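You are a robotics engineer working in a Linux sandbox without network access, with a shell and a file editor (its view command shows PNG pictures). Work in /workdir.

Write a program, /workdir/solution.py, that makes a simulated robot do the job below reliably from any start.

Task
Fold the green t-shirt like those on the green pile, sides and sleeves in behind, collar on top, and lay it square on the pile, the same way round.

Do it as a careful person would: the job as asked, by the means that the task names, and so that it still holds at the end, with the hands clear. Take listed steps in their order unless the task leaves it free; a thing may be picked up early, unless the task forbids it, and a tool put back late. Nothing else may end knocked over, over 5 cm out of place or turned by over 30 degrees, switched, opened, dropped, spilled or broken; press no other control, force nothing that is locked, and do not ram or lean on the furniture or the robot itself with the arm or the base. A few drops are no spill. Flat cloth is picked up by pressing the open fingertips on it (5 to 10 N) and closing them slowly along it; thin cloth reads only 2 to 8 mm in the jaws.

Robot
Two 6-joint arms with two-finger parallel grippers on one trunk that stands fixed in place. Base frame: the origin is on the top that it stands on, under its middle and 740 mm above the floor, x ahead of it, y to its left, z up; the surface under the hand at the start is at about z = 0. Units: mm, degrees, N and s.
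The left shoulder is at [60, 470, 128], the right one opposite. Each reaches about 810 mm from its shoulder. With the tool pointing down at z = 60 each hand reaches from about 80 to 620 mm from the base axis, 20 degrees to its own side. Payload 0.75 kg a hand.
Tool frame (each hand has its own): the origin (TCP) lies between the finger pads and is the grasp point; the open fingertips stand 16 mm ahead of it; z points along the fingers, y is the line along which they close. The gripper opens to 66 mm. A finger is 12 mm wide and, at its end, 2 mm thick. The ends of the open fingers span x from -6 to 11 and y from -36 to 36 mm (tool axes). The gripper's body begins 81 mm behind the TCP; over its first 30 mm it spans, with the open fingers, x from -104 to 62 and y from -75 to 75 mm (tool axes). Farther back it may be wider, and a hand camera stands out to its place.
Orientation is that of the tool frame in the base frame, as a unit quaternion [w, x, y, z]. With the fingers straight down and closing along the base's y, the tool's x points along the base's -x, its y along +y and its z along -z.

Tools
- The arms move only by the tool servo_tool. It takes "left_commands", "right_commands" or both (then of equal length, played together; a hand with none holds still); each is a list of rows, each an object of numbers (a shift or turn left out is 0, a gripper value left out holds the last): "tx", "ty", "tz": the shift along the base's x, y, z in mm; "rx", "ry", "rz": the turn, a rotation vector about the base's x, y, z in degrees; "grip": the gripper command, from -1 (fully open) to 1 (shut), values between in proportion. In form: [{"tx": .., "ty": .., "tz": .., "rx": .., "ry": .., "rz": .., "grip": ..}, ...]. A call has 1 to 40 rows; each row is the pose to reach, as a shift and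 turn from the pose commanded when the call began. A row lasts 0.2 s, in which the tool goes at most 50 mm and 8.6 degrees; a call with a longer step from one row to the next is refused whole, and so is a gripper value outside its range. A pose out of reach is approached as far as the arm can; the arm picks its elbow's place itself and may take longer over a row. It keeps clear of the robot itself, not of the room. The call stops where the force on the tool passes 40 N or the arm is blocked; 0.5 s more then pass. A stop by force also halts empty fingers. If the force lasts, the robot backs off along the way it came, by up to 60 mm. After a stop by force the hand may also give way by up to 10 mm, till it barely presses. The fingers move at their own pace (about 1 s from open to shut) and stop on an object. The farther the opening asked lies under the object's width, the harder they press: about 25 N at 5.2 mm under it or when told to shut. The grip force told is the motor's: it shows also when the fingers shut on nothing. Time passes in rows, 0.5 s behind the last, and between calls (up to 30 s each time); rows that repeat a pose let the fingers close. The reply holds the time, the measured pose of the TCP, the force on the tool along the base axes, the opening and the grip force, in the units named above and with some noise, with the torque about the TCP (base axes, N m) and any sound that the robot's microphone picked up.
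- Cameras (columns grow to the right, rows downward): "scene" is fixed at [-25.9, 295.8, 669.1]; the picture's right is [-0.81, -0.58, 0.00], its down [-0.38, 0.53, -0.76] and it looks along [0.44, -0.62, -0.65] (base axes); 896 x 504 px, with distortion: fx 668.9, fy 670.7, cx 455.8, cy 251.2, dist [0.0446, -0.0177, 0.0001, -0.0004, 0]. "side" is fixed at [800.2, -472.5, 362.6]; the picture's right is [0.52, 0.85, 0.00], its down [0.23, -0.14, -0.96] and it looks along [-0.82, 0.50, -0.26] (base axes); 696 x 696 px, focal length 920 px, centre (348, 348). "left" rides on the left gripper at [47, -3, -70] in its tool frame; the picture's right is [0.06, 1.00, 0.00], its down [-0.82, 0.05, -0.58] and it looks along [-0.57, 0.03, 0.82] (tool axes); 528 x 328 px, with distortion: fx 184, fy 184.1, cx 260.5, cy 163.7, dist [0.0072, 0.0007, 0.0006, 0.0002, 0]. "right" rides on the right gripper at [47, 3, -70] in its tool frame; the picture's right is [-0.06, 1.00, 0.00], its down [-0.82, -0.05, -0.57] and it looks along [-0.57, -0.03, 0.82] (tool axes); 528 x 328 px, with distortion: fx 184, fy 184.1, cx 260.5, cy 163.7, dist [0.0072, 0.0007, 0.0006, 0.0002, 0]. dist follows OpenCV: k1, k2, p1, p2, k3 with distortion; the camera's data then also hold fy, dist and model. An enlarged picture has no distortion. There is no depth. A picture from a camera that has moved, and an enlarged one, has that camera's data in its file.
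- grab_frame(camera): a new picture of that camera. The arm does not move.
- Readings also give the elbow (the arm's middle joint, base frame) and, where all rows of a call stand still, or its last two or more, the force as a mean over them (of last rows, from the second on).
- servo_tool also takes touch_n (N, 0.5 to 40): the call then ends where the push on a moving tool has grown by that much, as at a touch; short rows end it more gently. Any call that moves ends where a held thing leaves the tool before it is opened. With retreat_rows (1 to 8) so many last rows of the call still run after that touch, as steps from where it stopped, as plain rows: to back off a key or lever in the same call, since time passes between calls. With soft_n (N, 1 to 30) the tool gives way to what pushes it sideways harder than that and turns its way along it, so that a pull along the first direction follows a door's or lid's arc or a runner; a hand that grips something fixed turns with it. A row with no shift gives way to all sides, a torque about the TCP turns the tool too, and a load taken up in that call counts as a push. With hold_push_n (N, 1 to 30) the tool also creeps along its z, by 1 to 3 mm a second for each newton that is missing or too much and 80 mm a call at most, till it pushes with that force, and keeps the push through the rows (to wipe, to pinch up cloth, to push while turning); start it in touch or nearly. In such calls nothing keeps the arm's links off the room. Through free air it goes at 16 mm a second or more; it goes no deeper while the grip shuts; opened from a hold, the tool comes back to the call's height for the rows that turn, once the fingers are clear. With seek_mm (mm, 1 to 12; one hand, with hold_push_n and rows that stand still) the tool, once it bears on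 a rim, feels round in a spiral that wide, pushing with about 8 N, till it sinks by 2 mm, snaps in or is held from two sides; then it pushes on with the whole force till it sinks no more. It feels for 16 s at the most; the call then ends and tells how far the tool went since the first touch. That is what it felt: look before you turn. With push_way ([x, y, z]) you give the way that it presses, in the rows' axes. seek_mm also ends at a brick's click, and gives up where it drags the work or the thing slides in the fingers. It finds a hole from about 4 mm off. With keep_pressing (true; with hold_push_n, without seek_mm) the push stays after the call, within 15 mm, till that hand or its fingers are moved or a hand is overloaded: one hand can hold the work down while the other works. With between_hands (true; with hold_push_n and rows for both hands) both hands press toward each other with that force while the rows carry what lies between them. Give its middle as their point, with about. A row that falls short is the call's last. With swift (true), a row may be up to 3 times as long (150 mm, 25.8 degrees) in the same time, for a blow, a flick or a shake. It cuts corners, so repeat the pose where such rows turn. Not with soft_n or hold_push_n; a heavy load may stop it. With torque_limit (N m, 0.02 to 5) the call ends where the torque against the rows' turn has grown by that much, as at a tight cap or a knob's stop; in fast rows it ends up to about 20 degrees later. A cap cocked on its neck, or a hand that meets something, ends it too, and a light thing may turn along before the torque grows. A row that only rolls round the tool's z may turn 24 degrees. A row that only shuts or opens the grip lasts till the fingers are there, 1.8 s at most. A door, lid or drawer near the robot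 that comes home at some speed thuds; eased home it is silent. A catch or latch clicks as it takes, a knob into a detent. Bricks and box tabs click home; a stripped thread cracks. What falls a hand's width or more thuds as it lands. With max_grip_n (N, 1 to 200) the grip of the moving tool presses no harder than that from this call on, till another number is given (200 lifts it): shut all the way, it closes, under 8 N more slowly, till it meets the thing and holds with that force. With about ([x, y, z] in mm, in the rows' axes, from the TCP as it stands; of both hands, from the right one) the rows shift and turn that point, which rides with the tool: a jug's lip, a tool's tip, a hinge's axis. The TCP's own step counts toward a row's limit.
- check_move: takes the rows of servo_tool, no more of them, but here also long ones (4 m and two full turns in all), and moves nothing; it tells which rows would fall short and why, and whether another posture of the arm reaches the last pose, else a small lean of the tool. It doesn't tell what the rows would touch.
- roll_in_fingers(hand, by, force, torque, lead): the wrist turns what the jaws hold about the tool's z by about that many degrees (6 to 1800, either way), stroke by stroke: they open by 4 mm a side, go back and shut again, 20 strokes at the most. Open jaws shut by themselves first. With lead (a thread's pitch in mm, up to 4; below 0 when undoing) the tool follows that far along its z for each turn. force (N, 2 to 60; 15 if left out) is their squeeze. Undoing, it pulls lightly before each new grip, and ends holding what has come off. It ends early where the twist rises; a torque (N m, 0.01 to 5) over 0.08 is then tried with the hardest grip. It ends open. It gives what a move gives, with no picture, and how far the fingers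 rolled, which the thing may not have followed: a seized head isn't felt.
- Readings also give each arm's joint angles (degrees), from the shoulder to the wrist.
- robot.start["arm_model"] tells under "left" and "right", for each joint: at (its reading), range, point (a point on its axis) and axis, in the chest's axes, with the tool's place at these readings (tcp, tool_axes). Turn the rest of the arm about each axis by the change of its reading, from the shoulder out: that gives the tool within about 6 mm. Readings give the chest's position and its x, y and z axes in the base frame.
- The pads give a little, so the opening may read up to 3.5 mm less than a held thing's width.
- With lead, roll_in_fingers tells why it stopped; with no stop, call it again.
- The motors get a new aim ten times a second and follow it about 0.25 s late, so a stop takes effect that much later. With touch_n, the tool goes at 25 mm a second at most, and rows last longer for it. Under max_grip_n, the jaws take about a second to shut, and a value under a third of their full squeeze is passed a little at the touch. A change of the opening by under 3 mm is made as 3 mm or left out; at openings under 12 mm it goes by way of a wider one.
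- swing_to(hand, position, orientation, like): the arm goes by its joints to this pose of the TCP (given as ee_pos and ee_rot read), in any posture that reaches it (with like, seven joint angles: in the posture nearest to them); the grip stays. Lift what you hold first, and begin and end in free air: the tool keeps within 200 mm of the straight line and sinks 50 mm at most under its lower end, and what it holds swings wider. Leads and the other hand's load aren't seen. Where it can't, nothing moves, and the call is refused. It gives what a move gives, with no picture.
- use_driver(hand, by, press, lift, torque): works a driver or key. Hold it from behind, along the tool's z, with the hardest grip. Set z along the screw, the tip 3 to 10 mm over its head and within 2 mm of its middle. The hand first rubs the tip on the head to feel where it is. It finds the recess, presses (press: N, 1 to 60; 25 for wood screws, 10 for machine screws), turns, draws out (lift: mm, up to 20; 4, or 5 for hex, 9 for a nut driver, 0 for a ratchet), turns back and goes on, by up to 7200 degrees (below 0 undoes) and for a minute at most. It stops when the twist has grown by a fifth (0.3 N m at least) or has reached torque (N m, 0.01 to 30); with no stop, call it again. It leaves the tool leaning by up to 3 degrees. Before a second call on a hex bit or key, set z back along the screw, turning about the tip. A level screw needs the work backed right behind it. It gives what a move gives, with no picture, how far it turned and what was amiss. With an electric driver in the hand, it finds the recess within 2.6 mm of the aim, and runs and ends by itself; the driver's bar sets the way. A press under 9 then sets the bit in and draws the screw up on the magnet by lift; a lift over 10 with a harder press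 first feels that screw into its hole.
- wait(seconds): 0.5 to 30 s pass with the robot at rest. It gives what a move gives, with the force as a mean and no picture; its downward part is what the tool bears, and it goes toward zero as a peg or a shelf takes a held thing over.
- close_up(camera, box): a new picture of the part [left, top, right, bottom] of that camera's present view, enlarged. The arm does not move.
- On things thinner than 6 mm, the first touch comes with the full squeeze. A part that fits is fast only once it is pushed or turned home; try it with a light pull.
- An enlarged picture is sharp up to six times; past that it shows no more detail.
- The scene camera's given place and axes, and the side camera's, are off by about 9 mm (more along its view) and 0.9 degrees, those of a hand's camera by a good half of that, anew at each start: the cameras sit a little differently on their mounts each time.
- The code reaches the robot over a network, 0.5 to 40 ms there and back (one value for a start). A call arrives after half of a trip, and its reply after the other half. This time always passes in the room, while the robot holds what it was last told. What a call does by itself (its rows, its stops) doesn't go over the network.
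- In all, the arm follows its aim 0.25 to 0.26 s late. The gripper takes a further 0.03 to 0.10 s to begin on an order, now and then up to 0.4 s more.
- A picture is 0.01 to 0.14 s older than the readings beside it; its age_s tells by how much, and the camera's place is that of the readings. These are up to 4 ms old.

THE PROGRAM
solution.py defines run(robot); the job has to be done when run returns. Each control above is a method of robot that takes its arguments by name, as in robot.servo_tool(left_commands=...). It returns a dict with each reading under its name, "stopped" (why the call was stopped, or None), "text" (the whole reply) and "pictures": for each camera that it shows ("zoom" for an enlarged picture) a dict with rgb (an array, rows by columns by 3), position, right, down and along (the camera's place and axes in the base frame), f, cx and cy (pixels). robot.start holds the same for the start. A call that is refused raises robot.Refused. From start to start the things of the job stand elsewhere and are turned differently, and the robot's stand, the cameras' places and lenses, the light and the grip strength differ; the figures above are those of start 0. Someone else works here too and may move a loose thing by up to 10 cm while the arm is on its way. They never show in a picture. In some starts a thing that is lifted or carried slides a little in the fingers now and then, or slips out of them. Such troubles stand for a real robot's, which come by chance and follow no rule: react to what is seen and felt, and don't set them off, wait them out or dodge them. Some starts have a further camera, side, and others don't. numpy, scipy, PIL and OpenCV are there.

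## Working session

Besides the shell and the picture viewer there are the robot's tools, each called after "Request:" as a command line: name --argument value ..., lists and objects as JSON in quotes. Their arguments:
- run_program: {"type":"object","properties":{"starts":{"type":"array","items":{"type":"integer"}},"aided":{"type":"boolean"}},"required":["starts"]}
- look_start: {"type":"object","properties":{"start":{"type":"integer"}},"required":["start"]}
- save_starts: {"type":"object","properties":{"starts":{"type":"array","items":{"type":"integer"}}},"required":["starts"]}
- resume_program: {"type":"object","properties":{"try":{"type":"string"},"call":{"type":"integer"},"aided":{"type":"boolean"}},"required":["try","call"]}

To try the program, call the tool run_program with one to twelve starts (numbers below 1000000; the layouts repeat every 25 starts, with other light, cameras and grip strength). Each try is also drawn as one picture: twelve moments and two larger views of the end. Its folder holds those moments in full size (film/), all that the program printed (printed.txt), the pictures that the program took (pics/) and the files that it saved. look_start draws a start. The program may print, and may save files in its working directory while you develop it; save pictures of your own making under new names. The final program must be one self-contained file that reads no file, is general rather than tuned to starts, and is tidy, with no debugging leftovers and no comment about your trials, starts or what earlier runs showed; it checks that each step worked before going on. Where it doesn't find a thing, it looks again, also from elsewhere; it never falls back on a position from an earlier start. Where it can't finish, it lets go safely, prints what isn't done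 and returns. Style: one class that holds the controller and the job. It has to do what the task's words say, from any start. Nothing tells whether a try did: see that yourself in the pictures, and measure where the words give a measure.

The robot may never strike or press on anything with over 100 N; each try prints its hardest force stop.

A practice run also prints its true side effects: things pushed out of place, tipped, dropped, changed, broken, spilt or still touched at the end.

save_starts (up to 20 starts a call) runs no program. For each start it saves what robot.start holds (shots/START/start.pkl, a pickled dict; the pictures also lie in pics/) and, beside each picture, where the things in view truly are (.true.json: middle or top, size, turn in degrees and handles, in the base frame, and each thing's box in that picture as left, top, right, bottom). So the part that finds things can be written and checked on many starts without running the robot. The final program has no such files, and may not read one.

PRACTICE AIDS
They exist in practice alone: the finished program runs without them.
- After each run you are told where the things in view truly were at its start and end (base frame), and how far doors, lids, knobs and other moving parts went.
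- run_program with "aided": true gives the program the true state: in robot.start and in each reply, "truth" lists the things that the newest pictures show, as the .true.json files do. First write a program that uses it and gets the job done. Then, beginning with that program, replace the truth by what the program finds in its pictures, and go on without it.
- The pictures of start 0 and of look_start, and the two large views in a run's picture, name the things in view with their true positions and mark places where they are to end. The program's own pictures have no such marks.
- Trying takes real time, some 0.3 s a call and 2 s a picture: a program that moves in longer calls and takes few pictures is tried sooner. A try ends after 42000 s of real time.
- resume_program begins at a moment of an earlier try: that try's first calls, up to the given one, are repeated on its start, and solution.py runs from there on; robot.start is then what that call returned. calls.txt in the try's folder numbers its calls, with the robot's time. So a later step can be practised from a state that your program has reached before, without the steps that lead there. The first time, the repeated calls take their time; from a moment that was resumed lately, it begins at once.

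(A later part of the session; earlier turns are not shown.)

```bash
cd /workdir && cat src/wrap.py exp/e12.py exp/e11.py; cat tools/f.sh
```

```text
import time, pickle, traceback
KEYS=[[349.7, 44.3, 202.4, 337.1, -355.2, 282.4], [287.6, -1.8, 202.2, 315.2, -275.2, 276.9], [287.0, 4.0, 202.8, 380.7, -318.0, 260.4], [350.3, 35.0, 202.0, 339.0, -306.9, 238.0], [286.9, 14.3, 203.2, 370.0, -401.0, 259.8], [287.0, 2.2, 202.9, 380.8, -380.4, 274.3], [350.4, 28.9, 202.4, 346.1, -355.7, 312.7], [287.1, 6.7, 202.7, 353.1, -309.9, 266.0], [286.8, -3.4, 202.6, 425.6, -399.9, 232.8], [349.1, 48.6, 202.5, 332.4, -253.4, 273.7], [287.7, -1.4, 202.6, 334.8, -330.4, 242.3], [347.8, 53.7, 202.5, 307.2, -284.1, 323.8], [287.2, -8.3, 202.3, 311.7, -341.6, 252.4], [287.0, -6.9, 202.1, 316.4, -330.4, 268.6], [350.2, 32.2, 202.4, 324.4, -264.7, 261.8], [349.9, 39.8, 202.7, 306.4, -285.2, 321.6], [348.6, 45.4, 202.4, 383.7, -422.2, 277.4], [346.9, 57.8, 202.8, 358.3, -397.4, 227.0], [286.7, -1.8, 201.9, 352.3, -291.8, 255.1], [351.3, 23.4, 202.6, 273.7, -225.4, 306.4], [347.6, 54.5, 202.7, 314.1, -276.2, 326.8], [348.3, 48.8, 202.8, 340.9, -353.2, 238.6], [287.3, 0.4, 202.2, 395.4, -436.1, 227.2], [350.6, 25.0, 202.3, 425.0, -426.7, 236.0], [287.1, 15.7, 202.8, 311.0, -280.0, 303.4]]
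def start_no(robot):
    k=[*robot.start['left_ee_pos'],*robot.start['right_ee_pos']]
    return int(np.argmin(np.linalg.norm(np.array(KEYS)-k,axis=1)))
class Dev(ShirtFolder):
    def __init__(s,robot):
        super().__init__(robot); s.t0=time.time(); s.f=open('log.txt','w'); s.k=0; s.aided='truth' in robot.start; s.views=[]
    def log(s,*a):
        with np.printoptions(precision=1,suppress=True,linewidth=200): print(*a,file=s.f,flush=True)
    def play(s,rows,grips=None,**o):
        ok=super().play(rows,grips,**o); L=s.state
        for h in rows:
            s.log(f"t={L['clock']:.1f} n={len(rows[h])}",h[0],'want',np.array(rows[h][-1]),'err',s.where(h)-rows[h][-1],'F',L[h+'_force'],'w',L[h+'_width'],L[h+'_finger_force'],(L['stopped'] or '')[:90])
        ex=[l for l in L['text'].split('\n') if not l.startswith(('clock','left_','right_','chest','left joints','right joints'))]
        if ex: s.log('   TEXT',' | '.join(ex)[:300])
        return ok
    def look(s,hand):
        r=s.robot.grab_frame(camera=hand); s.truth=r.get('truth',[]); s.view=s.view_of(hand,r['pictures'][hand])
        s.views.append((s.view,{h:e.copy() for h,e in s.errors.items()},s.truth)); return s.view
    def save(s,name,im): s.k+=1; cv2.imwrite(f'v{s.k:02d}_{name}.jpg',im[...,::-1])
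    def zoom(s,name,h,box=(180,50,348,190)): s.save(name+'_zoom',s.robot.close_up(camera=h,box=list(box))['pictures']['zoom']['rgb'])
    def shot(s,name,*cams):
        for c in cams:
            if c in s.robot.start['pictures']: r=s.robot.grab_frame(camera=c); s.save(f'{name}_{c}',r['pictures'][c]['rgb']); s.truth=r.get('truth',[])
    def tell(s,name):
        for t in s.truth:
            if t['name']=='green t-shirt': s.log('  TRUTH',name,t['own_corners'],t['neck'],t['top_z'])
        if name in('pile','on','end'): s.log('  PILE',name,[(t['centre'],t['yaw']-90,t['size']) for t in s.truth if t['name'].startswith('folded')])
    def plan(s,name,mid,heading,z,hl,hw,ref=None):
        im=s.plan_view(s.view,s.grid(np.array(mid,float),heading+180,hl,hw,1.),z)[0].copy()
        if ref: cv2.rectangle(im,(int(hw-ref[1]/2),int(hl-ref[0]/2)),(int(hw+ref[1]/2),int(hl+ref[0]/2)),(255,80,0),1)
        s.save(name+'_top',im)
    def note(s,what,b=None):
        if b is not None: s.log('BOX',what,b.middle,round(b.heading,1),'L',round(b.length,1),'W',round(b.width,1),'fill',round(b.area/b.length/b.width,3),'top',getattr(s,'top',None))
        if what=='L': s.plan(what,s.shirt[:2],s.shirt[2],7,260,290); s.log('refit',s.shirt[:3],s.view['fit'])
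        if what=='R': s.plan(what,b.middle,b.heading,7,260,140,(b.length,189)); s.log('  widths',(b.left-b.right)[8::8])
        if what in('H','S'): s.plan(what,b.middle,b.heading,12,150,140,(229,189))
        if what=='pile': s.plan(what,b.middle,b.heading,s.top-6,150,140,(229,189)); s.last=b
        if what in('on','end'):
            P=sorted([t for t in s.truth if t['name'].startswith('folded')],key=lambda t:-t['centre'][2])
            m,a=(P[0]['centre'][:2],P[0]['yaw']-90) if P else ((s.last.middle,s.last.heading) if what=='on' else (b.middle,b.heading))
            s.plan(what,m,a,s.top+14,150,140,(229,189))
        if what in('hang','laid','end'): s.shot(what,'scene','side')
        s.tell(what)
    def survey_shirt(s):
        super().survey_shirt(); s.log('shirt',s.shirt,[v[0].get('fit') for v in s.views])
    def clamp(s,*a,**k):
        r=super().clamp(*a,**k); s.zoom('open','left'); s.zoom('open','right'); return r
    def trial(s):
        try: s.work()
        except Exception: s.log(traceback.format_exc()); print(traceback.format_exc()[-300:])
        pickle.dump(s.views,open('views.pkl','wb'))
class Edge(Dev):
    def tilt(s,w,t): s.pinned=3; return np.radians(28)
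    def taut(s,spread,width): return width/2-s.stretch
def run(robot):
    var=start_no(robot)
    if var<8: s=Dev(robot); s.thickness=[5,9][var//4]; s.stretch=[4,10][var%2]; s.depth=[22,30][var//2%2]
    else: s=Edge(robot); s.depth=28; s.stretch=[16,10][var%2]; s.end_lean=[32,46][var//2%2]
    s.trial()
def flip_path(s,m,t,V,tilt,qc,qa,G,end,top=42,hi=72):
    def both(mid,z,t,ph,V=V):
        th=tilt+(hi-tilt)*np.sin(np.radians(ph))**2
        return {h:np.r_[mid+g*V*s.way(t+90),z,t-g*ph,-g*th*s.way(t+90)] for h,g in SG.items()}
    u=s.way(qa); on=lambda d:qc+u*(114.5-d); w=s.way(t)
    up=[both(m-w*5,45,t,20,V+2),both(m-w*25,110,t,55,V+5),both(m-w*60,190,t,80,V+7),both(m-w*70+[0,60],top+G+25,t,90,V+7),both(on(-10),top+G+25,qa,90,V+7)]
    down=[both(on(-5),top+G-15,qa,90,V+7),both(on(40),top+G-30,qa,100,V+7),both(on(100),top+G-85,qa,115,V+7),both(on(end-35),top+55,qa,145,V+5),both(on(end),top+16,qa,172,V+2)]
    return up,down
def run(robot):
    s=Dev4(robot); var=start_no(robot); s.calibrate()
    s.move({'left':[[200,300,240,0,0,0]]}); home=s.piles('start')
    s.strip(k=[.5,.4,.5][var%3],dx=[-20,-20,-30][var%3])
    pc,a,sz=s.half(reach=[22,14][var%2]); pc,a,sz=s.spin(pc,a,sz,[205,-175]); s.move({'right':[s.PARK['right']]}); t=a-180
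    al,lo,hi,ac,near,far=s.edges(s.view,pc,t,4,hl=160); tip=np.nanmax(np.convolve(np.nan_to_num(far[45:115]),np.ones(3)/3,'valid'))
    al,lo,hi,ac,near,far=s.edges(s.view,pc,t,14,hl=160); L=tip-np.nanmedian(near[60:100]); D=48
    k=int((tip-D+160)/2); el,er=np.nanmedian(hi[k-8:k+2]),np.nanmedian(lo[k-8:k+2]); s.log('tip',tip,L,el,er)
    c0,a0=home[-1]; s.shove(c0,a0,np.array([np.clip(290,c0[0]-60,c0[0]+60),150]),a0/3); s.go({'left':[[170,130,240,0,0,0]]}); (qc,qa),_=s.piles('zone')
    tilt=[22,32,42][var//4]; d=[24,24,34,34][var%4]; w=s.way(t+90); V=(el-er)/2-d+3; c=(el+er)/2
    b=s.scoop({h:(pc+s.way(t)*(tip-D)+(c+g*(V-3))*w,t+90*g,t) for h,g in SG.items()},tilt,o=62); s.zoom('open','left'); s.zoom('open','right')
    m=(b['left'][:2]+b['right'][:2])/2; G=L-D; end=(229+L)/2-D
    up,down=flip_path(s,m,t,V,tilt,qc,qa,G,end)
    s.via(up,speed=35); s.shot('hang','side','scene'); s.via(down,speed=30); s.shot('laid','side','scene')
    E={h:s.fit(h,p) for h,p in down[-1].items()}; w=s.way(qa+90)
    s.play({h:[E[h]+np.r_[g*w*f,z,0,0,0] for f,z in ((0,0),(3,3),(8,6),(20,8),(40,12),(55,30),(60,70))] for h,g in SG.items()},{h:[12,24,36,36,36,36,36] for h in SG})
    s.go({'right':[[300,-150,200,90,0,10],s.PARK['right']],'left':[[300,300,220,-90,0,0],np.r_[qc-s.way(qa)*110,240,qa,0,0]]},grips={h:66 for h in SG}); s.top('end','left',mid=qc.round(),z=58); s.shot('end','left','scene','side'); s.piles('end')
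f(){ r=$1; n=$2; for d in $(ls -d /workdir/runs/${r}_start* | sort -t t -k3 -n); do ls $d/v*_$n.jpg 2>/dev/null; done; }
```

View /workdir/start0/pics/000_scene.png

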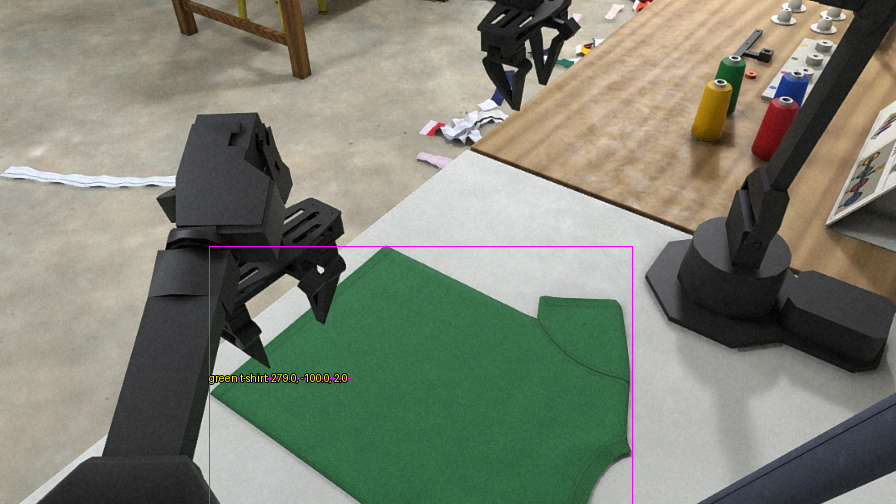

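```bash
cd /workdir && cat src/dev.py | sed -n 60,192p; ls runs/015_start0 runs/014_start0; cat tools/mont.py tools/crop.py; ls exp tools
```

```text
        return out
    def release(s,ends,away,opening=36):
        s.play({h:[e+[0,0,.3*k,0,0,0] for k in range(4)]+[e+np.r_[away[h],0,0,0]*f for f in (.3,.6,1)]+[e+np.r_[away[h],0,0,0]+[0,0,35,0,0,0]] for h,e in ends.items()},{h:opening for h in ends})

import json
KEYS=[[349.7, 44.3, 202.4, 337.1, -355.2, 282.4], [287.6, -1.8, 202.2, 315.2, -275.2, 276.9], [287.0, 4.0, 202.8, 380.7, -318.0, 260.4], [350.3, 35.0, 202.0, 339.0, -306.9, 238.0], [286.9, 14.3, 203.2, 370.0, -401.0, 259.8], [287.0, 2.2, 202.9, 380.8, -380.4, 274.3], [350.4, 28.9, 202.4, 346.1, -355.7, 312.7], [287.1, 6.7, 202.7, 353.1, -309.9, 266.0], [286.8, -3.4, 202.6, 425.6, -399.9, 232.8], [349.1, 48.6, 202.5, 332.4, -253.4, 273.7], [287.7, -1.4, 202.6, 334.8, -330.4, 242.3], [347.8, 53.7, 202.5, 307.2, -284.1, 323.8], [287.2, -8.3, 202.3, 311.7, -341.6, 252.4], [287.0, -6.9, 202.1, 316.4, -330.4, 268.6], [350.2, 32.2, 202.4, 324.4, -264.7, 261.8], [349.9, 39.8, 202.7, 306.4, -285.2, 321.6], [348.6, 45.4, 202.4, 383.7, -422.2, 277.4], [346.9, 57.8, 202.8, 358.3, -397.4, 227.0], [286.7, -1.8, 201.9, 352.3, -291.8, 255.1], [351.3, 23.4, 202.6, 273.7, -225.4, 306.4], [347.6, 54.5, 202.7, 314.1, -276.2, 326.8], [348.3, 48.8, 202.8, 340.9, -353.2, 238.6], [287.3, 0.4, 202.2, 395.4, -436.1, 227.2], [350.6, 25.0, 202.3, 425.0, -426.7, 236.0], [287.1, 15.7, 202.8, 311.0, -280.0, 303.4]]
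def start_no(robot):
    k=[*robot.start['left_ee_pos'],*robot.start['right_ee_pos']]
    return int(np.argmin(np.linalg.norm(np.array(KEYS)-k,axis=1)))

class Dev2(Dev):
    def overview(s,name,extra=('scene',)):
        s.move({'right':[[130,-100,284,0,0,0]]},grips={'right':66}); s.top(name,'right'); s.shot(name,*extra)
    def top(s,name,hand,mid=(290.,-100),z=8):
        v=s.view=s.look(hand); im=s.plan_view(v,s.grid(np.array(mid),180,290,320,1.)[:,::-1],z)[0][...,::-1].copy()
        for x in range(-200,800,100): r=int(mid[0]+290-x); cv2.line(im,(0,r),(640,r),(255,128,0),1)
        for y in range(-500,700,100): c=int(y-mid[1]+320); cv2.line(im,(c,0),(c,580),(255,128,0),1)
        s.k+=1; cv2.imwrite(f'v{s.k:02d}_{name}_top.jpg',im[:,::-1])
    def refit(s):
        s.view['border']=s.border(s.view); s.shirt=s.adjust([s.view],s.shirt,(20,10,6),fit_arms=False); s.log('refit',s.shirt[:3],s.view['fit'])
    def edges(s,view,mid,heading,z,hl=280,hw=160):
        g=s.grid(np.array(mid,float),heading,hl,hw,2.); m=(s.plan_view(view,g,z)[1]>0.3).astype(np.uint8)
        n,lab=cv2.connectedComponents(m); m=lab==lab[m.shape[0]//2,m.shape[1]//2]
        al=np.arange(-hl,hl+.1,2.); ac=np.arange(-hw,hw+.1,2.)
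        A=np.where(m,al[:,None],np.nan); C=np.where(m,ac[None],np.nan)
        return al,np.fmin.reduce(C,1),np.fmax.reduce(C,1),ac,np.fmin.reduce(A,0),np.fmax.reduce(A,0)
    def fling(s,h,sg,x,v,o,out,k,rows,lean,F=95,zend=14,yawf=1.,go=25):
        hd=s.shirt[2]; y0=(out-90)*sg+hd; b=s.pinch({h:(s.at(x,v*sg),hd+out*sg,o,y0,[0,0])},rows=5)[h]
        e=np.r_[s.at(x,sg*(2*F-v)),zend,y0+2*yawf*(hd-y0),0,sg*lean]
        A=s.arc(b,e,k,n=24); R=[A[i].copy() for i in np.linspace(0,24,rows+1).round().astype(int)[1:]-1]
        tot=np.linalg.norm(e[3:]-b[3:])
        R+=[e.copy() for _ in range(max(1,int(np.ceil(tot/24))-rows))]
        for i,r in enumerate(R): r[3:]=b[3:]+(e[3:]-b[3:])*min(1,24*(i+1)/max(tot,1))
        s.play({h:R},swift=True)
        return e
    def let_go(s,h,e,away,opening=36,lean=(0,0)):
        s.play({h:[e,e,e]+[e+np.r_[np.array(away)*f,0,np.array(lean)*f] for f in (.3,.6,1)]+[e+np.r_[away,0,lean]+[0,0,35,0,0,0]]},{h:opening})

class Dev3(Dev2):
    def fit(s,h,p,margin=7):
        p=np.array(p,float); rad=p[:2]-s.links[h][0][:2]; rad/=np.linalg.norm(rad)
        for _ in range(60):
            if s.spare_reach(h,p)>=margin: break
            p[4:]+=rad
        return p
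    def go(s,legs,**o): return s.move({h:[s.fit(h,p) for p in w] for h,w in legs.items()},**o)
    def pinch(s,spec,push=7,rows=5,z0=0,high=70):
        a={};b={};op={}
        for h,(p,out,o,yaw,lean) in spec.items():
            a[h]=np.r_[p+s.way(out)*o/2,z0+6,yaw,lean]; b[h]=a[h]-np.r_[s.way(out)*(o/2-3),0,0,0,0]; op[h]=o
            s.log('spare',h,s.spare_reach(h,a[h]))
        s.go({h:[a[h]+[0,0,high,0,0,0],a[h]+[0,0,22,0,0,0]] for h in a},grips=op)
        s.move({h:[a[h]] for h in a},speed=15)
        n0=3
        R={h:[a[h]]*n0+[a[h]+(b[h]-a[h])*(k+1)/rows for k in range(rows)]+[b[h]]*2 for h in a}
        G={h:[op[h]]*n0+list(np.linspace(op[h],0,rows+1)[1:])+[0,0] for h in a}
        s.play(R,G,hold_push_n=push,push_way=[0,0,-1])
        for h in a: s.aim[h][2,3]=s.reading(h)[2,3]-8
        return b
    def swiftly(s,h,b,e,k,rows):
        A=s.arc(b,e,k,n=24); R=[A[i].copy() for i in np.linspace(0,24,rows+1).round().astype(int)[1:]-1]
        tot=np.linalg.norm(e[3:]-b[3:]); R+=[e.copy() for _ in range(max(1,int(np.ceil(tot/22))-rows))]
        for i,r in enumerate(R): r[3:]=b[3:]+(e[3:]-b[3:])*min(1,max(22*(i+1)/max(tot,1),0) if tot>22*rows else (i+1)/rows)
        last=s.aim[h][:3,3]
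        for r in R:
            d=s.motor_pose(h,r)[:3,3]-last; n=np.linalg.norm(d)
            if n>147: r[:3]-=d*(1-147/n)
            last=s.motor_pose(h,r)[:3,3]
        s.play({h:R},swift=True)
    def drop(s,E,away,opening=36):
        s.play({h:[e,e,e]+[s.fit(h,e+np.r_[np.array(away[h])*f,0,0,0],2) for f in (.3,.6,1)] for h,e in E.items()},{h:opening for h in E})
        s.go({h:[np.r_[e[:3]+away[h]+[0,0,50],e[3:]]] for h,e in E.items()})
    def rect(s,view,mid,heading,z):
        g=s.grid(np.array(mid,float),0,260,260,2.); m=(s.plan_view(view,g,z)[1]>0.3).astype(np.uint8)
        n,lab=cv2.connectedComponents(cv2.morphologyEx(m,cv2.MORPH_OPEN,np.ones((3,3)))); P=g[lab==lab[130,130]]
        best=None
        for a in heading+np.arange(-45,45,.5):
            Q=P@np.array([s.way(a),s.way(a+90)]).T; lo,hi=np.percentile(Q,[1.5,98.5],axis=0); ar=np.prod(hi-lo)
            if best is None or ar<best[0]: best=ar,a,(lo+hi)/2,(hi-lo)/.97
        _,a,c,sz=best; c=c[0]*s.way(a)+c[1]*s.way(a+90); s.log('rect',c,a,sz); return c,a,sz
    def piles(s,tag):
        P=sorted([t for t in s.robot.grab_frame(camera='left')['truth'] if t['name'].startswith('folded')],key=lambda t:-t['centre'][2])
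        s.log('  PILE',tag,[(t['centre'],t['yaw'],t['tilt']) for t in P]); return [(np.array(t['centre'][:2]),t['yaw']-90) for t in P]
    def shove(s,c0,a0,c1,a1,lean=15):
        h='left'; d=(c1-c0)/np.linalg.norm(c1-c0); am=(a0+a1)/2; sg=-np.sign(d@s.way(am+90)); off=np.clip(-95*(d@s.way(am))/abs(d@s.way(am+90)),-70,70)
        def at(f,gap,z):
            a=a0+(a1-a0)*f; w=s.way(a+90); return np.r_[c0+(c1-c0)*f+s.way(a)*off+sg*w*(95+8+gap),z,a-90,-sg*w*lean]
        s.go({h:[at(0,25,120),at(0,25,9)]},grips={h:66}); s.move({h:[at(0,0,9),at(.5,0,9),at(1,0,9)]},speed=22,free=False)
        s.go({h:[at(1,25,9),at(1,35,120)]})

SG={'left':1,'right':-1}
class Dev4(Dev3):
    def wrist(s,h,p):
        P=s.motor_pose(h,p); ax,pt=s.joints(h,P); ang=lambda a,b,n:np.degrees(np.arctan2(np.cross(a,b)@n,a@b))
        return np.array([ang(ax[1],ax[4],ax[3]),ang(ax[3],ax[5],ax[4]),ang(ax[4],P[:3,1],ax[5]),np.linalg.norm(pt[3]-pt[0])])
    def strip(s,x=210,v=218,o=36,k=.5,rows=2,lL=-40,lR=-20,dx=-20,F=97,pics=True):
        for h,sg,lean in (('left',1,lL),('right',-1,lR)):
            hd=s.shirt[2]; b=s.pinch({h:(s.at(x,v*sg),hd+90*sg,o,hd,[0,0])})[h]
            e=np.r_[s.at(x+dx,sg*(2*F-v)),14,hd,0,lean]
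            s.swiftly(h,b,e,k,rows); s.drop({h:e},{h:np.array([0,-sg*12,30])})
            if h=='left': s.go({'left':[[250,100,150,0,0,0],s.PARK['left']]},grips={'left':66})
            s.overview(h[0].upper(),('side',) if h=='right' else ('right',))
            if h=='left': s.refit()
    def half(s,reach=26,k=.55,inset=24,zend=18):
        al,lo,hi,ac,near,far=s.edges(s.view,s.at(285,0),s.shirt[2],8); s.log('lo',lo[30::20],'\nhi',hi[30::20])
        hem=285+np.nanmedian(far[70:90])+5; neck=285+np.nanmin(near); hd=s.shirt[2]
        c0=np.nanmedian((lo+hi)[50:90])/2; c1=np.nanmedian((lo+hi)[220:245])/2; wd=np.nanmedian((hi-lo)[220:245])/2
        V=wd-inset; LN={'left':33,'right':26}
        s.go({'right':[[300,-250,150,90,0,20]]})
        b=s.pinch({h:(s.at(hem-18,c1+g*V),hd,38,hd-90*g,[0,-g*LN[h]]) for h,g in SG.items()})
        E={h:np.r_[s.at(neck+reach+20,c0+g*V),zend,hd-90*g,-12,-g*25] for h,g in SG.items()}
        s.go({h:s.arc(b[h],E[h],k) for h in SG},free=False); s.drop(E,{h:np.array([-22,0,16]) for h in SG})
        s.go({'left':[[220,120,150,-60,0,0],s.PARK['left']],'right':[[200,-200,150,60,0,0]]}); s.overview('H',('side',))
        return s.rect(s.view,s.at(180,c0),hd,15)
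    def spin(s,pc,a,sz,Q1,total=182):
        h='right'; r=sz[0]/2-50; R=165; Q=pc+(R-r)*s.way(a); Q1=np.array(Q1,float)
        def pose(f,z): t=a+(total-a)*f; return np.r_[Q+(Q1-Q)*f-R*s.way(t),z,t,0,0]
        s.go({h:[pose(0,80),pose(0,35)]},grips={h:66}); s.move({h:[pose(0,12)]},speed=15); s.play({h:[pose(0,12)]*3},hold_push_n=4,push_way=[0,0,-1])
        z=s.where(h)[2]-1; s.aim[h][2,3]=s.reading(h)[2,3]-1
        s.move({h:[pose(f,z) for f in np.linspace(0,1,13)[1:]]},free=False); s.go({h:[pose(1,100)]})
        s.overview('S',('side',)); return s.rect(s.view,Q1+[100,0],180,12)
    def scoop(s,spec,tilt,o=60,rows=7,push=5,press=7,high=90,extra=None):
        """spec: hand -> (inner finger xy, outward heading, yaw). The outer finger stays on the table."""
        def at(h,w,up=0):
            p,out,yaw=spec[h]; u=s.way(out); th=np.radians(tilt)
            return np.r_[p+u*w/2*np.cos(th),up+4+max(w/2*np.sin(th),press-4-w/2*np.sin(th)),yaw,-u*tilt+(extra[h] if extra else 0)]
        for h in spec: s.log('spare',h,s.spare_reach(h,at(h,o)))
        s.go({h:[at(h,o,high),at(h,o,22)] for h in spec},grips={h:o for h in spec}); s.move({h:[at(h,o)] for h in spec},speed=15)
        W=[o]*3+list(np.linspace(o,0,rows+1)[1:])+[0,0]
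        s.play({h:[at(h,max(w,6)) for w in W] for h in spec},{h:W for h in spec},hold_push_n=push,push_way=[0,0,-1])
        for h in spec: s.aim[h][2,3]=s.reading(h)[2,3]-5
        return {h:at(h,6) for h in spec}
    def via(s,ps,**o): return s.go({h:[p[h] for p in ps] for h in SG},free=False,**o)
runs/014_start0:
calls.txt
film
film.png
log.txt
pics
printed.txt
solution.py
v01_L_top.jpg
v02_L_right.jpg
v03_R_top.jpg
v04_R_side.jpg
v05_H_top.jpg
v06_H_side.jpg
v07_S_top.jpg
v08_S_side.jpg
v09_open_zoom.jpg
v10_open_zoom.jpg
v11_hang_side.jpg
v12_hang_scene.jpg
v13_laid_side.jpg
v14_laid_scene.jpg
v15_end_top.jpg
v16_end_left.jpg
v17_end_scene.jpg
v18_end_side.jpg

runs/015_start0:
calls.txt
film
film.png
log.txt
pics
printed.txt
solution.py
v01_pile_top.jpg
v02_L_top.jpg
v03_R_top.jpg
v04_H_top.jpg
v05_S_top.jpg
v06_pile_top.jpg
v07_pile_top.jpg
v08_open_zoom.jpg
v09_open_zoom.jpg
v10_hang_scene.jpg
v11_hang_side.jpg
v12_laid_scene.jpg
v13_laid_side.jpg
v14_on_top.jpg
v15_end_top.jpg
v16_end_scene.jpg
v17_end_side.jpg
views.pkl
import sys, cv2, numpy as np, os
out=sys.argv[1]; cols=int(sys.argv[2]); W=int(sys.argv[3]); fs=sys.argv[4:]
ims=[]
for f in fs:
    im=cv2.imread(f); h=int(im.shape[0]*W/im.shape[1]); im=cv2.resize(im,(W,h),interpolation=cv2.INTER_AREA if W<im.shape[1] else cv2.INTER_CUBIC)
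    cv2.putText(im,f.split("start")[-1][:-4].replace("pics/",""),(4,16),0,0.5,(0,0,255),1); ims.append(im)
rows=[]
for i in range(0,len(ims),cols):
    r=ims[i:i+cols]; H=max(x.shape[0] for x in r)
    r=[np.pad(x,((0,H-x.shape[0]),(0,0),(0,0))) for x in r]+[np.zeros((H,W,3),np.uint8)]*(cols-len(r))
    rows.append(np.hstack(r))
cv2.imwrite(out,np.vstack(rows))
import sys, cv2, numpy as np
# crop.py out cols scale x0 y0 x1 y1 files
out=sys.argv[1]; cols=int(sys.argv[2]); sc=float(sys.argv[3]); x0,y0,x1,y1=map(int,sys.argv[4:8]); ims=[]
for f in sys.argv[8:]:
    im=cv2.imread(f)[y0:y1,x0:x1]; im=cv2.resize(im,None,fx=sc,fy=sc,interpolation=cv2.INTER_CUBIC if sc>1 else cv2.INTER_AREA)
    im=np.uint8(255*(im/255.)**.75); cv2.putText(im,f.split("start")[-1][:-4],(4,16),0,0.5,(0,0,255),1); ims.append(im)
while len(ims)%cols: ims.append(ims[0]*0)
cv2.imwrite(out,np.vstack([np.hstack(ims[i:i+cols]) for i in range(0,len(ims),cols)]))
exp:
e1.py
e10.py
e11.py
e12.py
e2.py
e3.py
e4.py
e5.py
e6.py
e7.py
e8.py
e9.py
lib.py

tools:
calib1.py
calib2.py
calib3.py
calib4.py
calib5.py
crop.py
f.sh
fake.py
fits.pkl
fits4.pkl
ld.py
mont.py
overview.py
t1.py
t_cal.py
```

```bash
cd /workdir && . tools/f.sh; python tools/crop.py view/a.jpg 4 1.0 170 130 480 450 $(f 014 end_top); python tools/mont.py view/b.jpg 6 281 $(ls runs/015_start*/v01_pile_top.jpg | sort -t t -k3 -n); cat runs/014_start0/printed.txt | tail -20
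```

```text
(no output)
```

View /workdir/view/a.jpg

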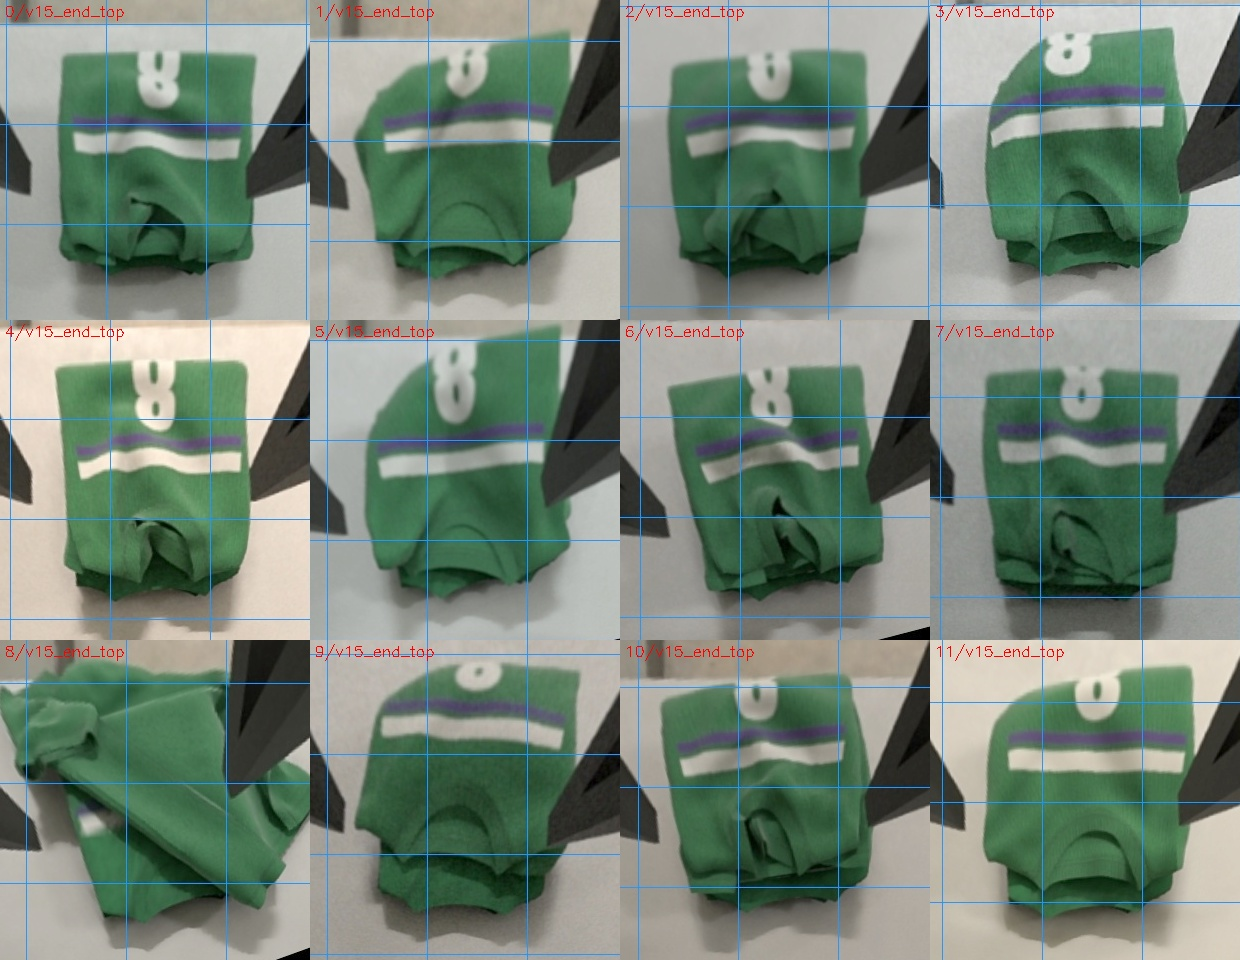

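View /workdir/view/b.jpg

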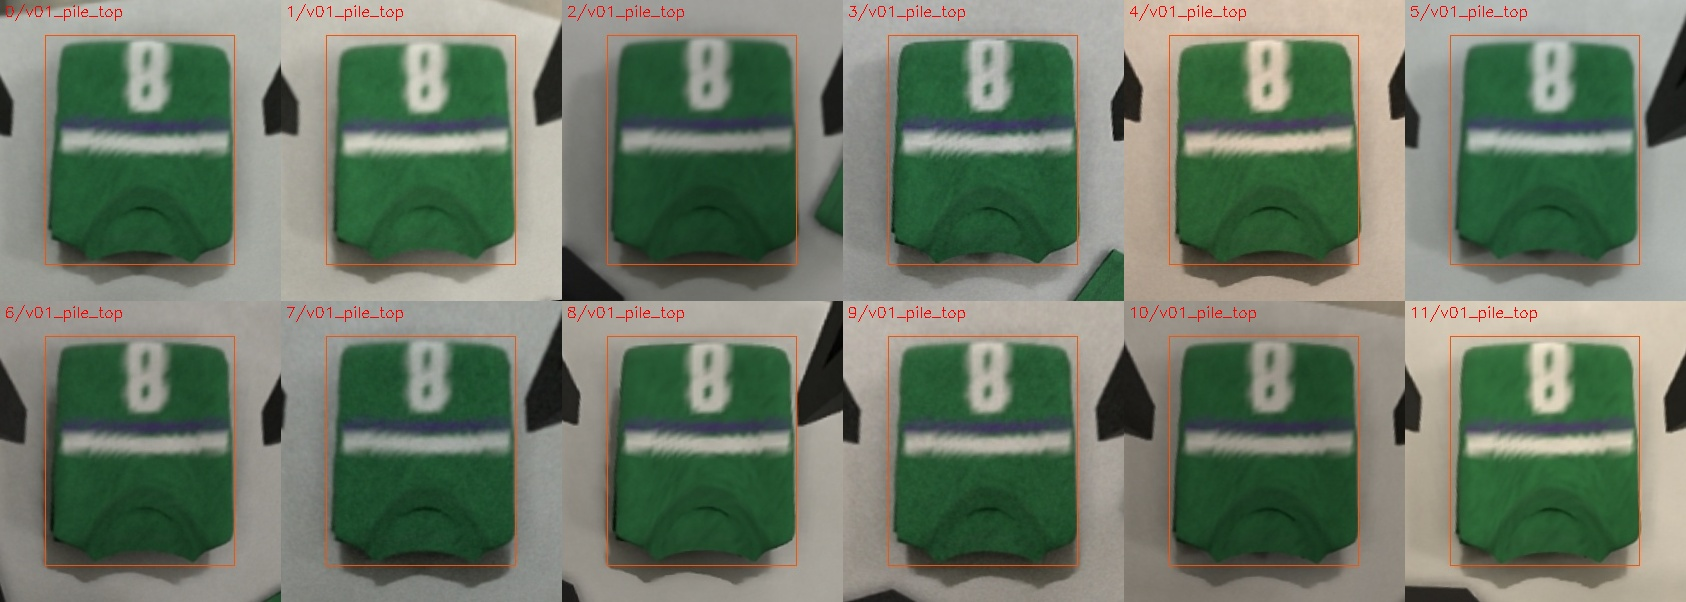

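```bash
cd /workdir && . tools/f.sh; python tools/mont.py view/a.jpg 6 281 $(f 015 R_top); python tools/crop.py view/b.jpg 6 1.0 180 30 460 560 $(f 014 R_top); grep -h -A2 "BOX R" runs/015_start{0,1,2,3,4,5,6,7,8,9,10,11}/log.txt; grep -h "^shirt" runs/015_start{0,1,2}/log.txt
```

```text
BOX R [288.7 -98.1] 0.4 L 443.9 W 177.1 fill 0.985 top 38.1648763238703
  widths [176.1 178.1 176.1 172.1 172.1 174.1 176.1 176.1 174.1 180.1 184.  186.  186.1]
  TRUTH R [[509.0, -65.0, 10.0], [504.0, -158.0, 8.0], [154.0, -60.0, 24.0], [177.0, -88.0, 16.0]] [78.0, -92.0, 2.0] 31.0
--
BOX R [293.3 -95.2] 1.1 L 443.3 W 175.1 fill 0.977 top 40.9756731091746
  widths [180.1 180.1 178.1 176.1 170.2 170.2 172.2 172.2 172.2 174.1 174.1 176.1 176.1]
  TRUTH R [[508.0, -56.0, 10.0], [504.0, -139.0, 8.0], [158.0, -51.0, 20.0], [167.0, -103.0, 16.0]] [80.0, -102.0, 2.0] 29.0
--
BOX R [293.8 -89.9] -0.4 L 444.7 W 179.0 fill 0.981 top 35.31083885215588
  widths [190. 188. 186. 182. 176. 176. 176. 176. 174. 178. 178. 182. 182.]
  TRUTH R [[502.0, -73.0, 8.0], [507.0, -165.0, 8.0], [159.0, -57.0, 21.0], [154.0, -108.0, 21.0]] [79.0, -99.0, 2.0] 31.0
--
BOX R [292.6 -89.3] 0.8 L 447.9 W 179.2 fill 0.978 top 34.92535721388696
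  widths [188.3 186.3 184.3 182.1 176.3 176.2 174.2 176.2 176.2 178.2 178.2 180.2 180.2]
  TRUTH R [[510.0, -45.0, 8.0], [500.0, -138.0, 7.0], [162.0, -49.0, 25.0], [168.0, -124.0, 18.0]] [79.0, -97.0, 2.0] 25.0
--
BOX R [291.6 -98.6] 0.6 L 447.9 W 169.0 fill 0.973 top 37.37662664453431
  widths [166. 168. 168. 166. 162. 162. 164. 168. 170. 172. 174. 174. 180.]
  TRUTH R [[508.0, -70.0, 7.0], [508.0, -152.0, 8.0], [156.0, -59.0, 24.0], [178.0, -106.0, 9.0]] [80.0, -100.0, 2.0] 38.0
--
BOX R [ 293.  -100.3] 1.4 L 445.0 W 177.2 fill 0.97 top 41.681514856895994
  widths [180.2 176.2 176.2 172.2 170.1 168.2 170.2 172.2 176.2 180.  180.2 182.2 184.2]
  TRUTH R [[505.0, -59.0, 13.0], [508.0, -135.0, 7.0], [150.0, -58.0, 19.0], [166.0, -115.0, 21.0]] [79.0, -105.0, 2.0] 39.0
--
BOX R [ 294.2 -101.5] 0.7 L 445.4 W 175.0 fill 0.972 top 39.1555426324656
  widths [176.1 178.1 174.1 172.1 170.  168.  170.1 170.1 172.1 176.1 176.  178.  180.1]
  TRUTH R [[503.0, -78.0, 8.0], [507.0, -155.0, 8.0], [155.0, -56.0, 20.0], [169.0, -110.0, 13.0]] [79.0, -99.0, 2.0] 34.0
--
BOX R [283.6 -96.1] 0.6 L 442.0 W 167.0 fill 0.981 top 38.77641847303887
  widths [174. 172. 170. 166. 162. 160. 160. 162. 164. 166. 170. 170. 168.]
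  TRUTH R [[501.0, -84.0, 8.0], [506.0, -143.0, 8.0], [146.0, -60.0, 21.0], [163.0, -95.0, 9.0]] [78.0, -102.0, 2.0] 36.0
--
BOX R [291. -94.] 0.8 L 447.2 W 179.2 fill 0.983 top 39.741269319102344
  widths [190.2 186.2 186.2 180.2 176.2 176.2 176.2 176.2 178.2 180.1 180.2 180.2 178.2]
  TRUTH R [[508.0, -57.0, 9.0], [504.0, -136.0, 8.0], [164.0, -54.0, 27.0], [167.0, -119.0, 20.0]] [79.0, -99.0, 2.0] 27.0
--
BOX R [ 290.5 -103. ] -0.2 L 446.3 W 179.1 fill 0.974 top 39.51250605487202
  widths [180.1 180.1 178.1 176.1 174.  174.1 176.  174.1 176.  176.1 180.1 182.1 186. ]
  TRUTH R [[508.0, -62.0, 8.0], [507.0, -151.0, 8.0], [157.0, -56.0, 18.0], [173.0, -110.0, 22.0]] [80.0, -99.0, 2.0] 33.0
--
BOX R [295.  -98.7] -0.2 L 444.0 W 181.0 fill 0.974 top 34.49434456323186
  widths [184. 182. 180. 180. 176. 176. 176. 178. 180. 180. 182. 184. 184.]
  TRUTH R [[505.0, -60.0, 15.0], [506.0, -146.0, 8.0], [150.0, -64.0, 24.0], [169.0, -80.0, 12.0]] [79.0, -101.0, 2.0] 34.0
--
BOX R [ 290.9 -102.7] -0.7 L 447.0 W 169.0 fill 0.979 top 38.75124039254953
  widths [164. 168. 168. 166. 162. 164. 164. 166. 172. 172. 174. 178. 182.]
  TRUTH R [[506.0, -77.0, 8.0], [508.0, -161.0, 8.0], [153.0, -64.0, 24.0], [172.0, -103.0, 9.0]] [79.0, -101.0, 2.0] 38.0
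shirt [ 283.2 -102.5    0.4 -209.4   -0.  -211.9   24.9 -218.6   42.  -226.2   52.3 -212.3   69.9 -186.   137.8 -157.4  194.5 -114.6  264.4  -21.   203.5  -37.3  166.   225.6  165.1] [None, (np.float64(0.9242424242424242), 183), (np.float64(0.7192429022082019), 228), (np.float64(0.7536231884057971), 260), (np.float64(1.0), 154), (np.float64(0.9052132701421801), 191), (np.float64(0.9794238683127572), 238), (np.float64(1.0), 185), (np.float64(0.6864406779661016), 162)]
shirt [ 285.8 -100.     0.1 -208.7   -0.  -211.3   24.5 -218.3   41.7 -225.3   51.9 -211.5   70.  -185.7  137.1 -156.9  194.5 -115.5  263.7  -22.   203.3  -38.1  165.3  224.2  164.9] [None, (np.float64(0.900990099009901), 182), (np.float64(0.7431506849315068), 217), (np.float64(0.7581699346405228), 232), (np.float64(0.9867549668874173), 149), (np.float64(0.9620853080568721), 203), (np.float64(0.9698275862068966), 225), (np.float64(1.0), 196), (np.float64(0.6294820717131474), 158)]
shirt [ 287.1  -93.4    0.3 -210.2   -0.  -212.6   24.  -219.1   41.1 -226.5   52.7 -212.1   70.8 -186.4  136.3 -157.3  194.5 -113.8  263.7  -20.2  203.9  -36.2  165.9  225.4  165.1] [None, (np.float64(0.6555183946488294), 196), (np.float64(0.7821782178217822), 237), (np.float64(0.9738219895287958), 186), (np.float64(1.0), 143), (np.float64(0.6652173913043479), 153), (np.float64(0.7215686274509804), 184), (np.float64(0.9838056680161943), 243), (np.float64(0.6062992125984252), 154)]
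```

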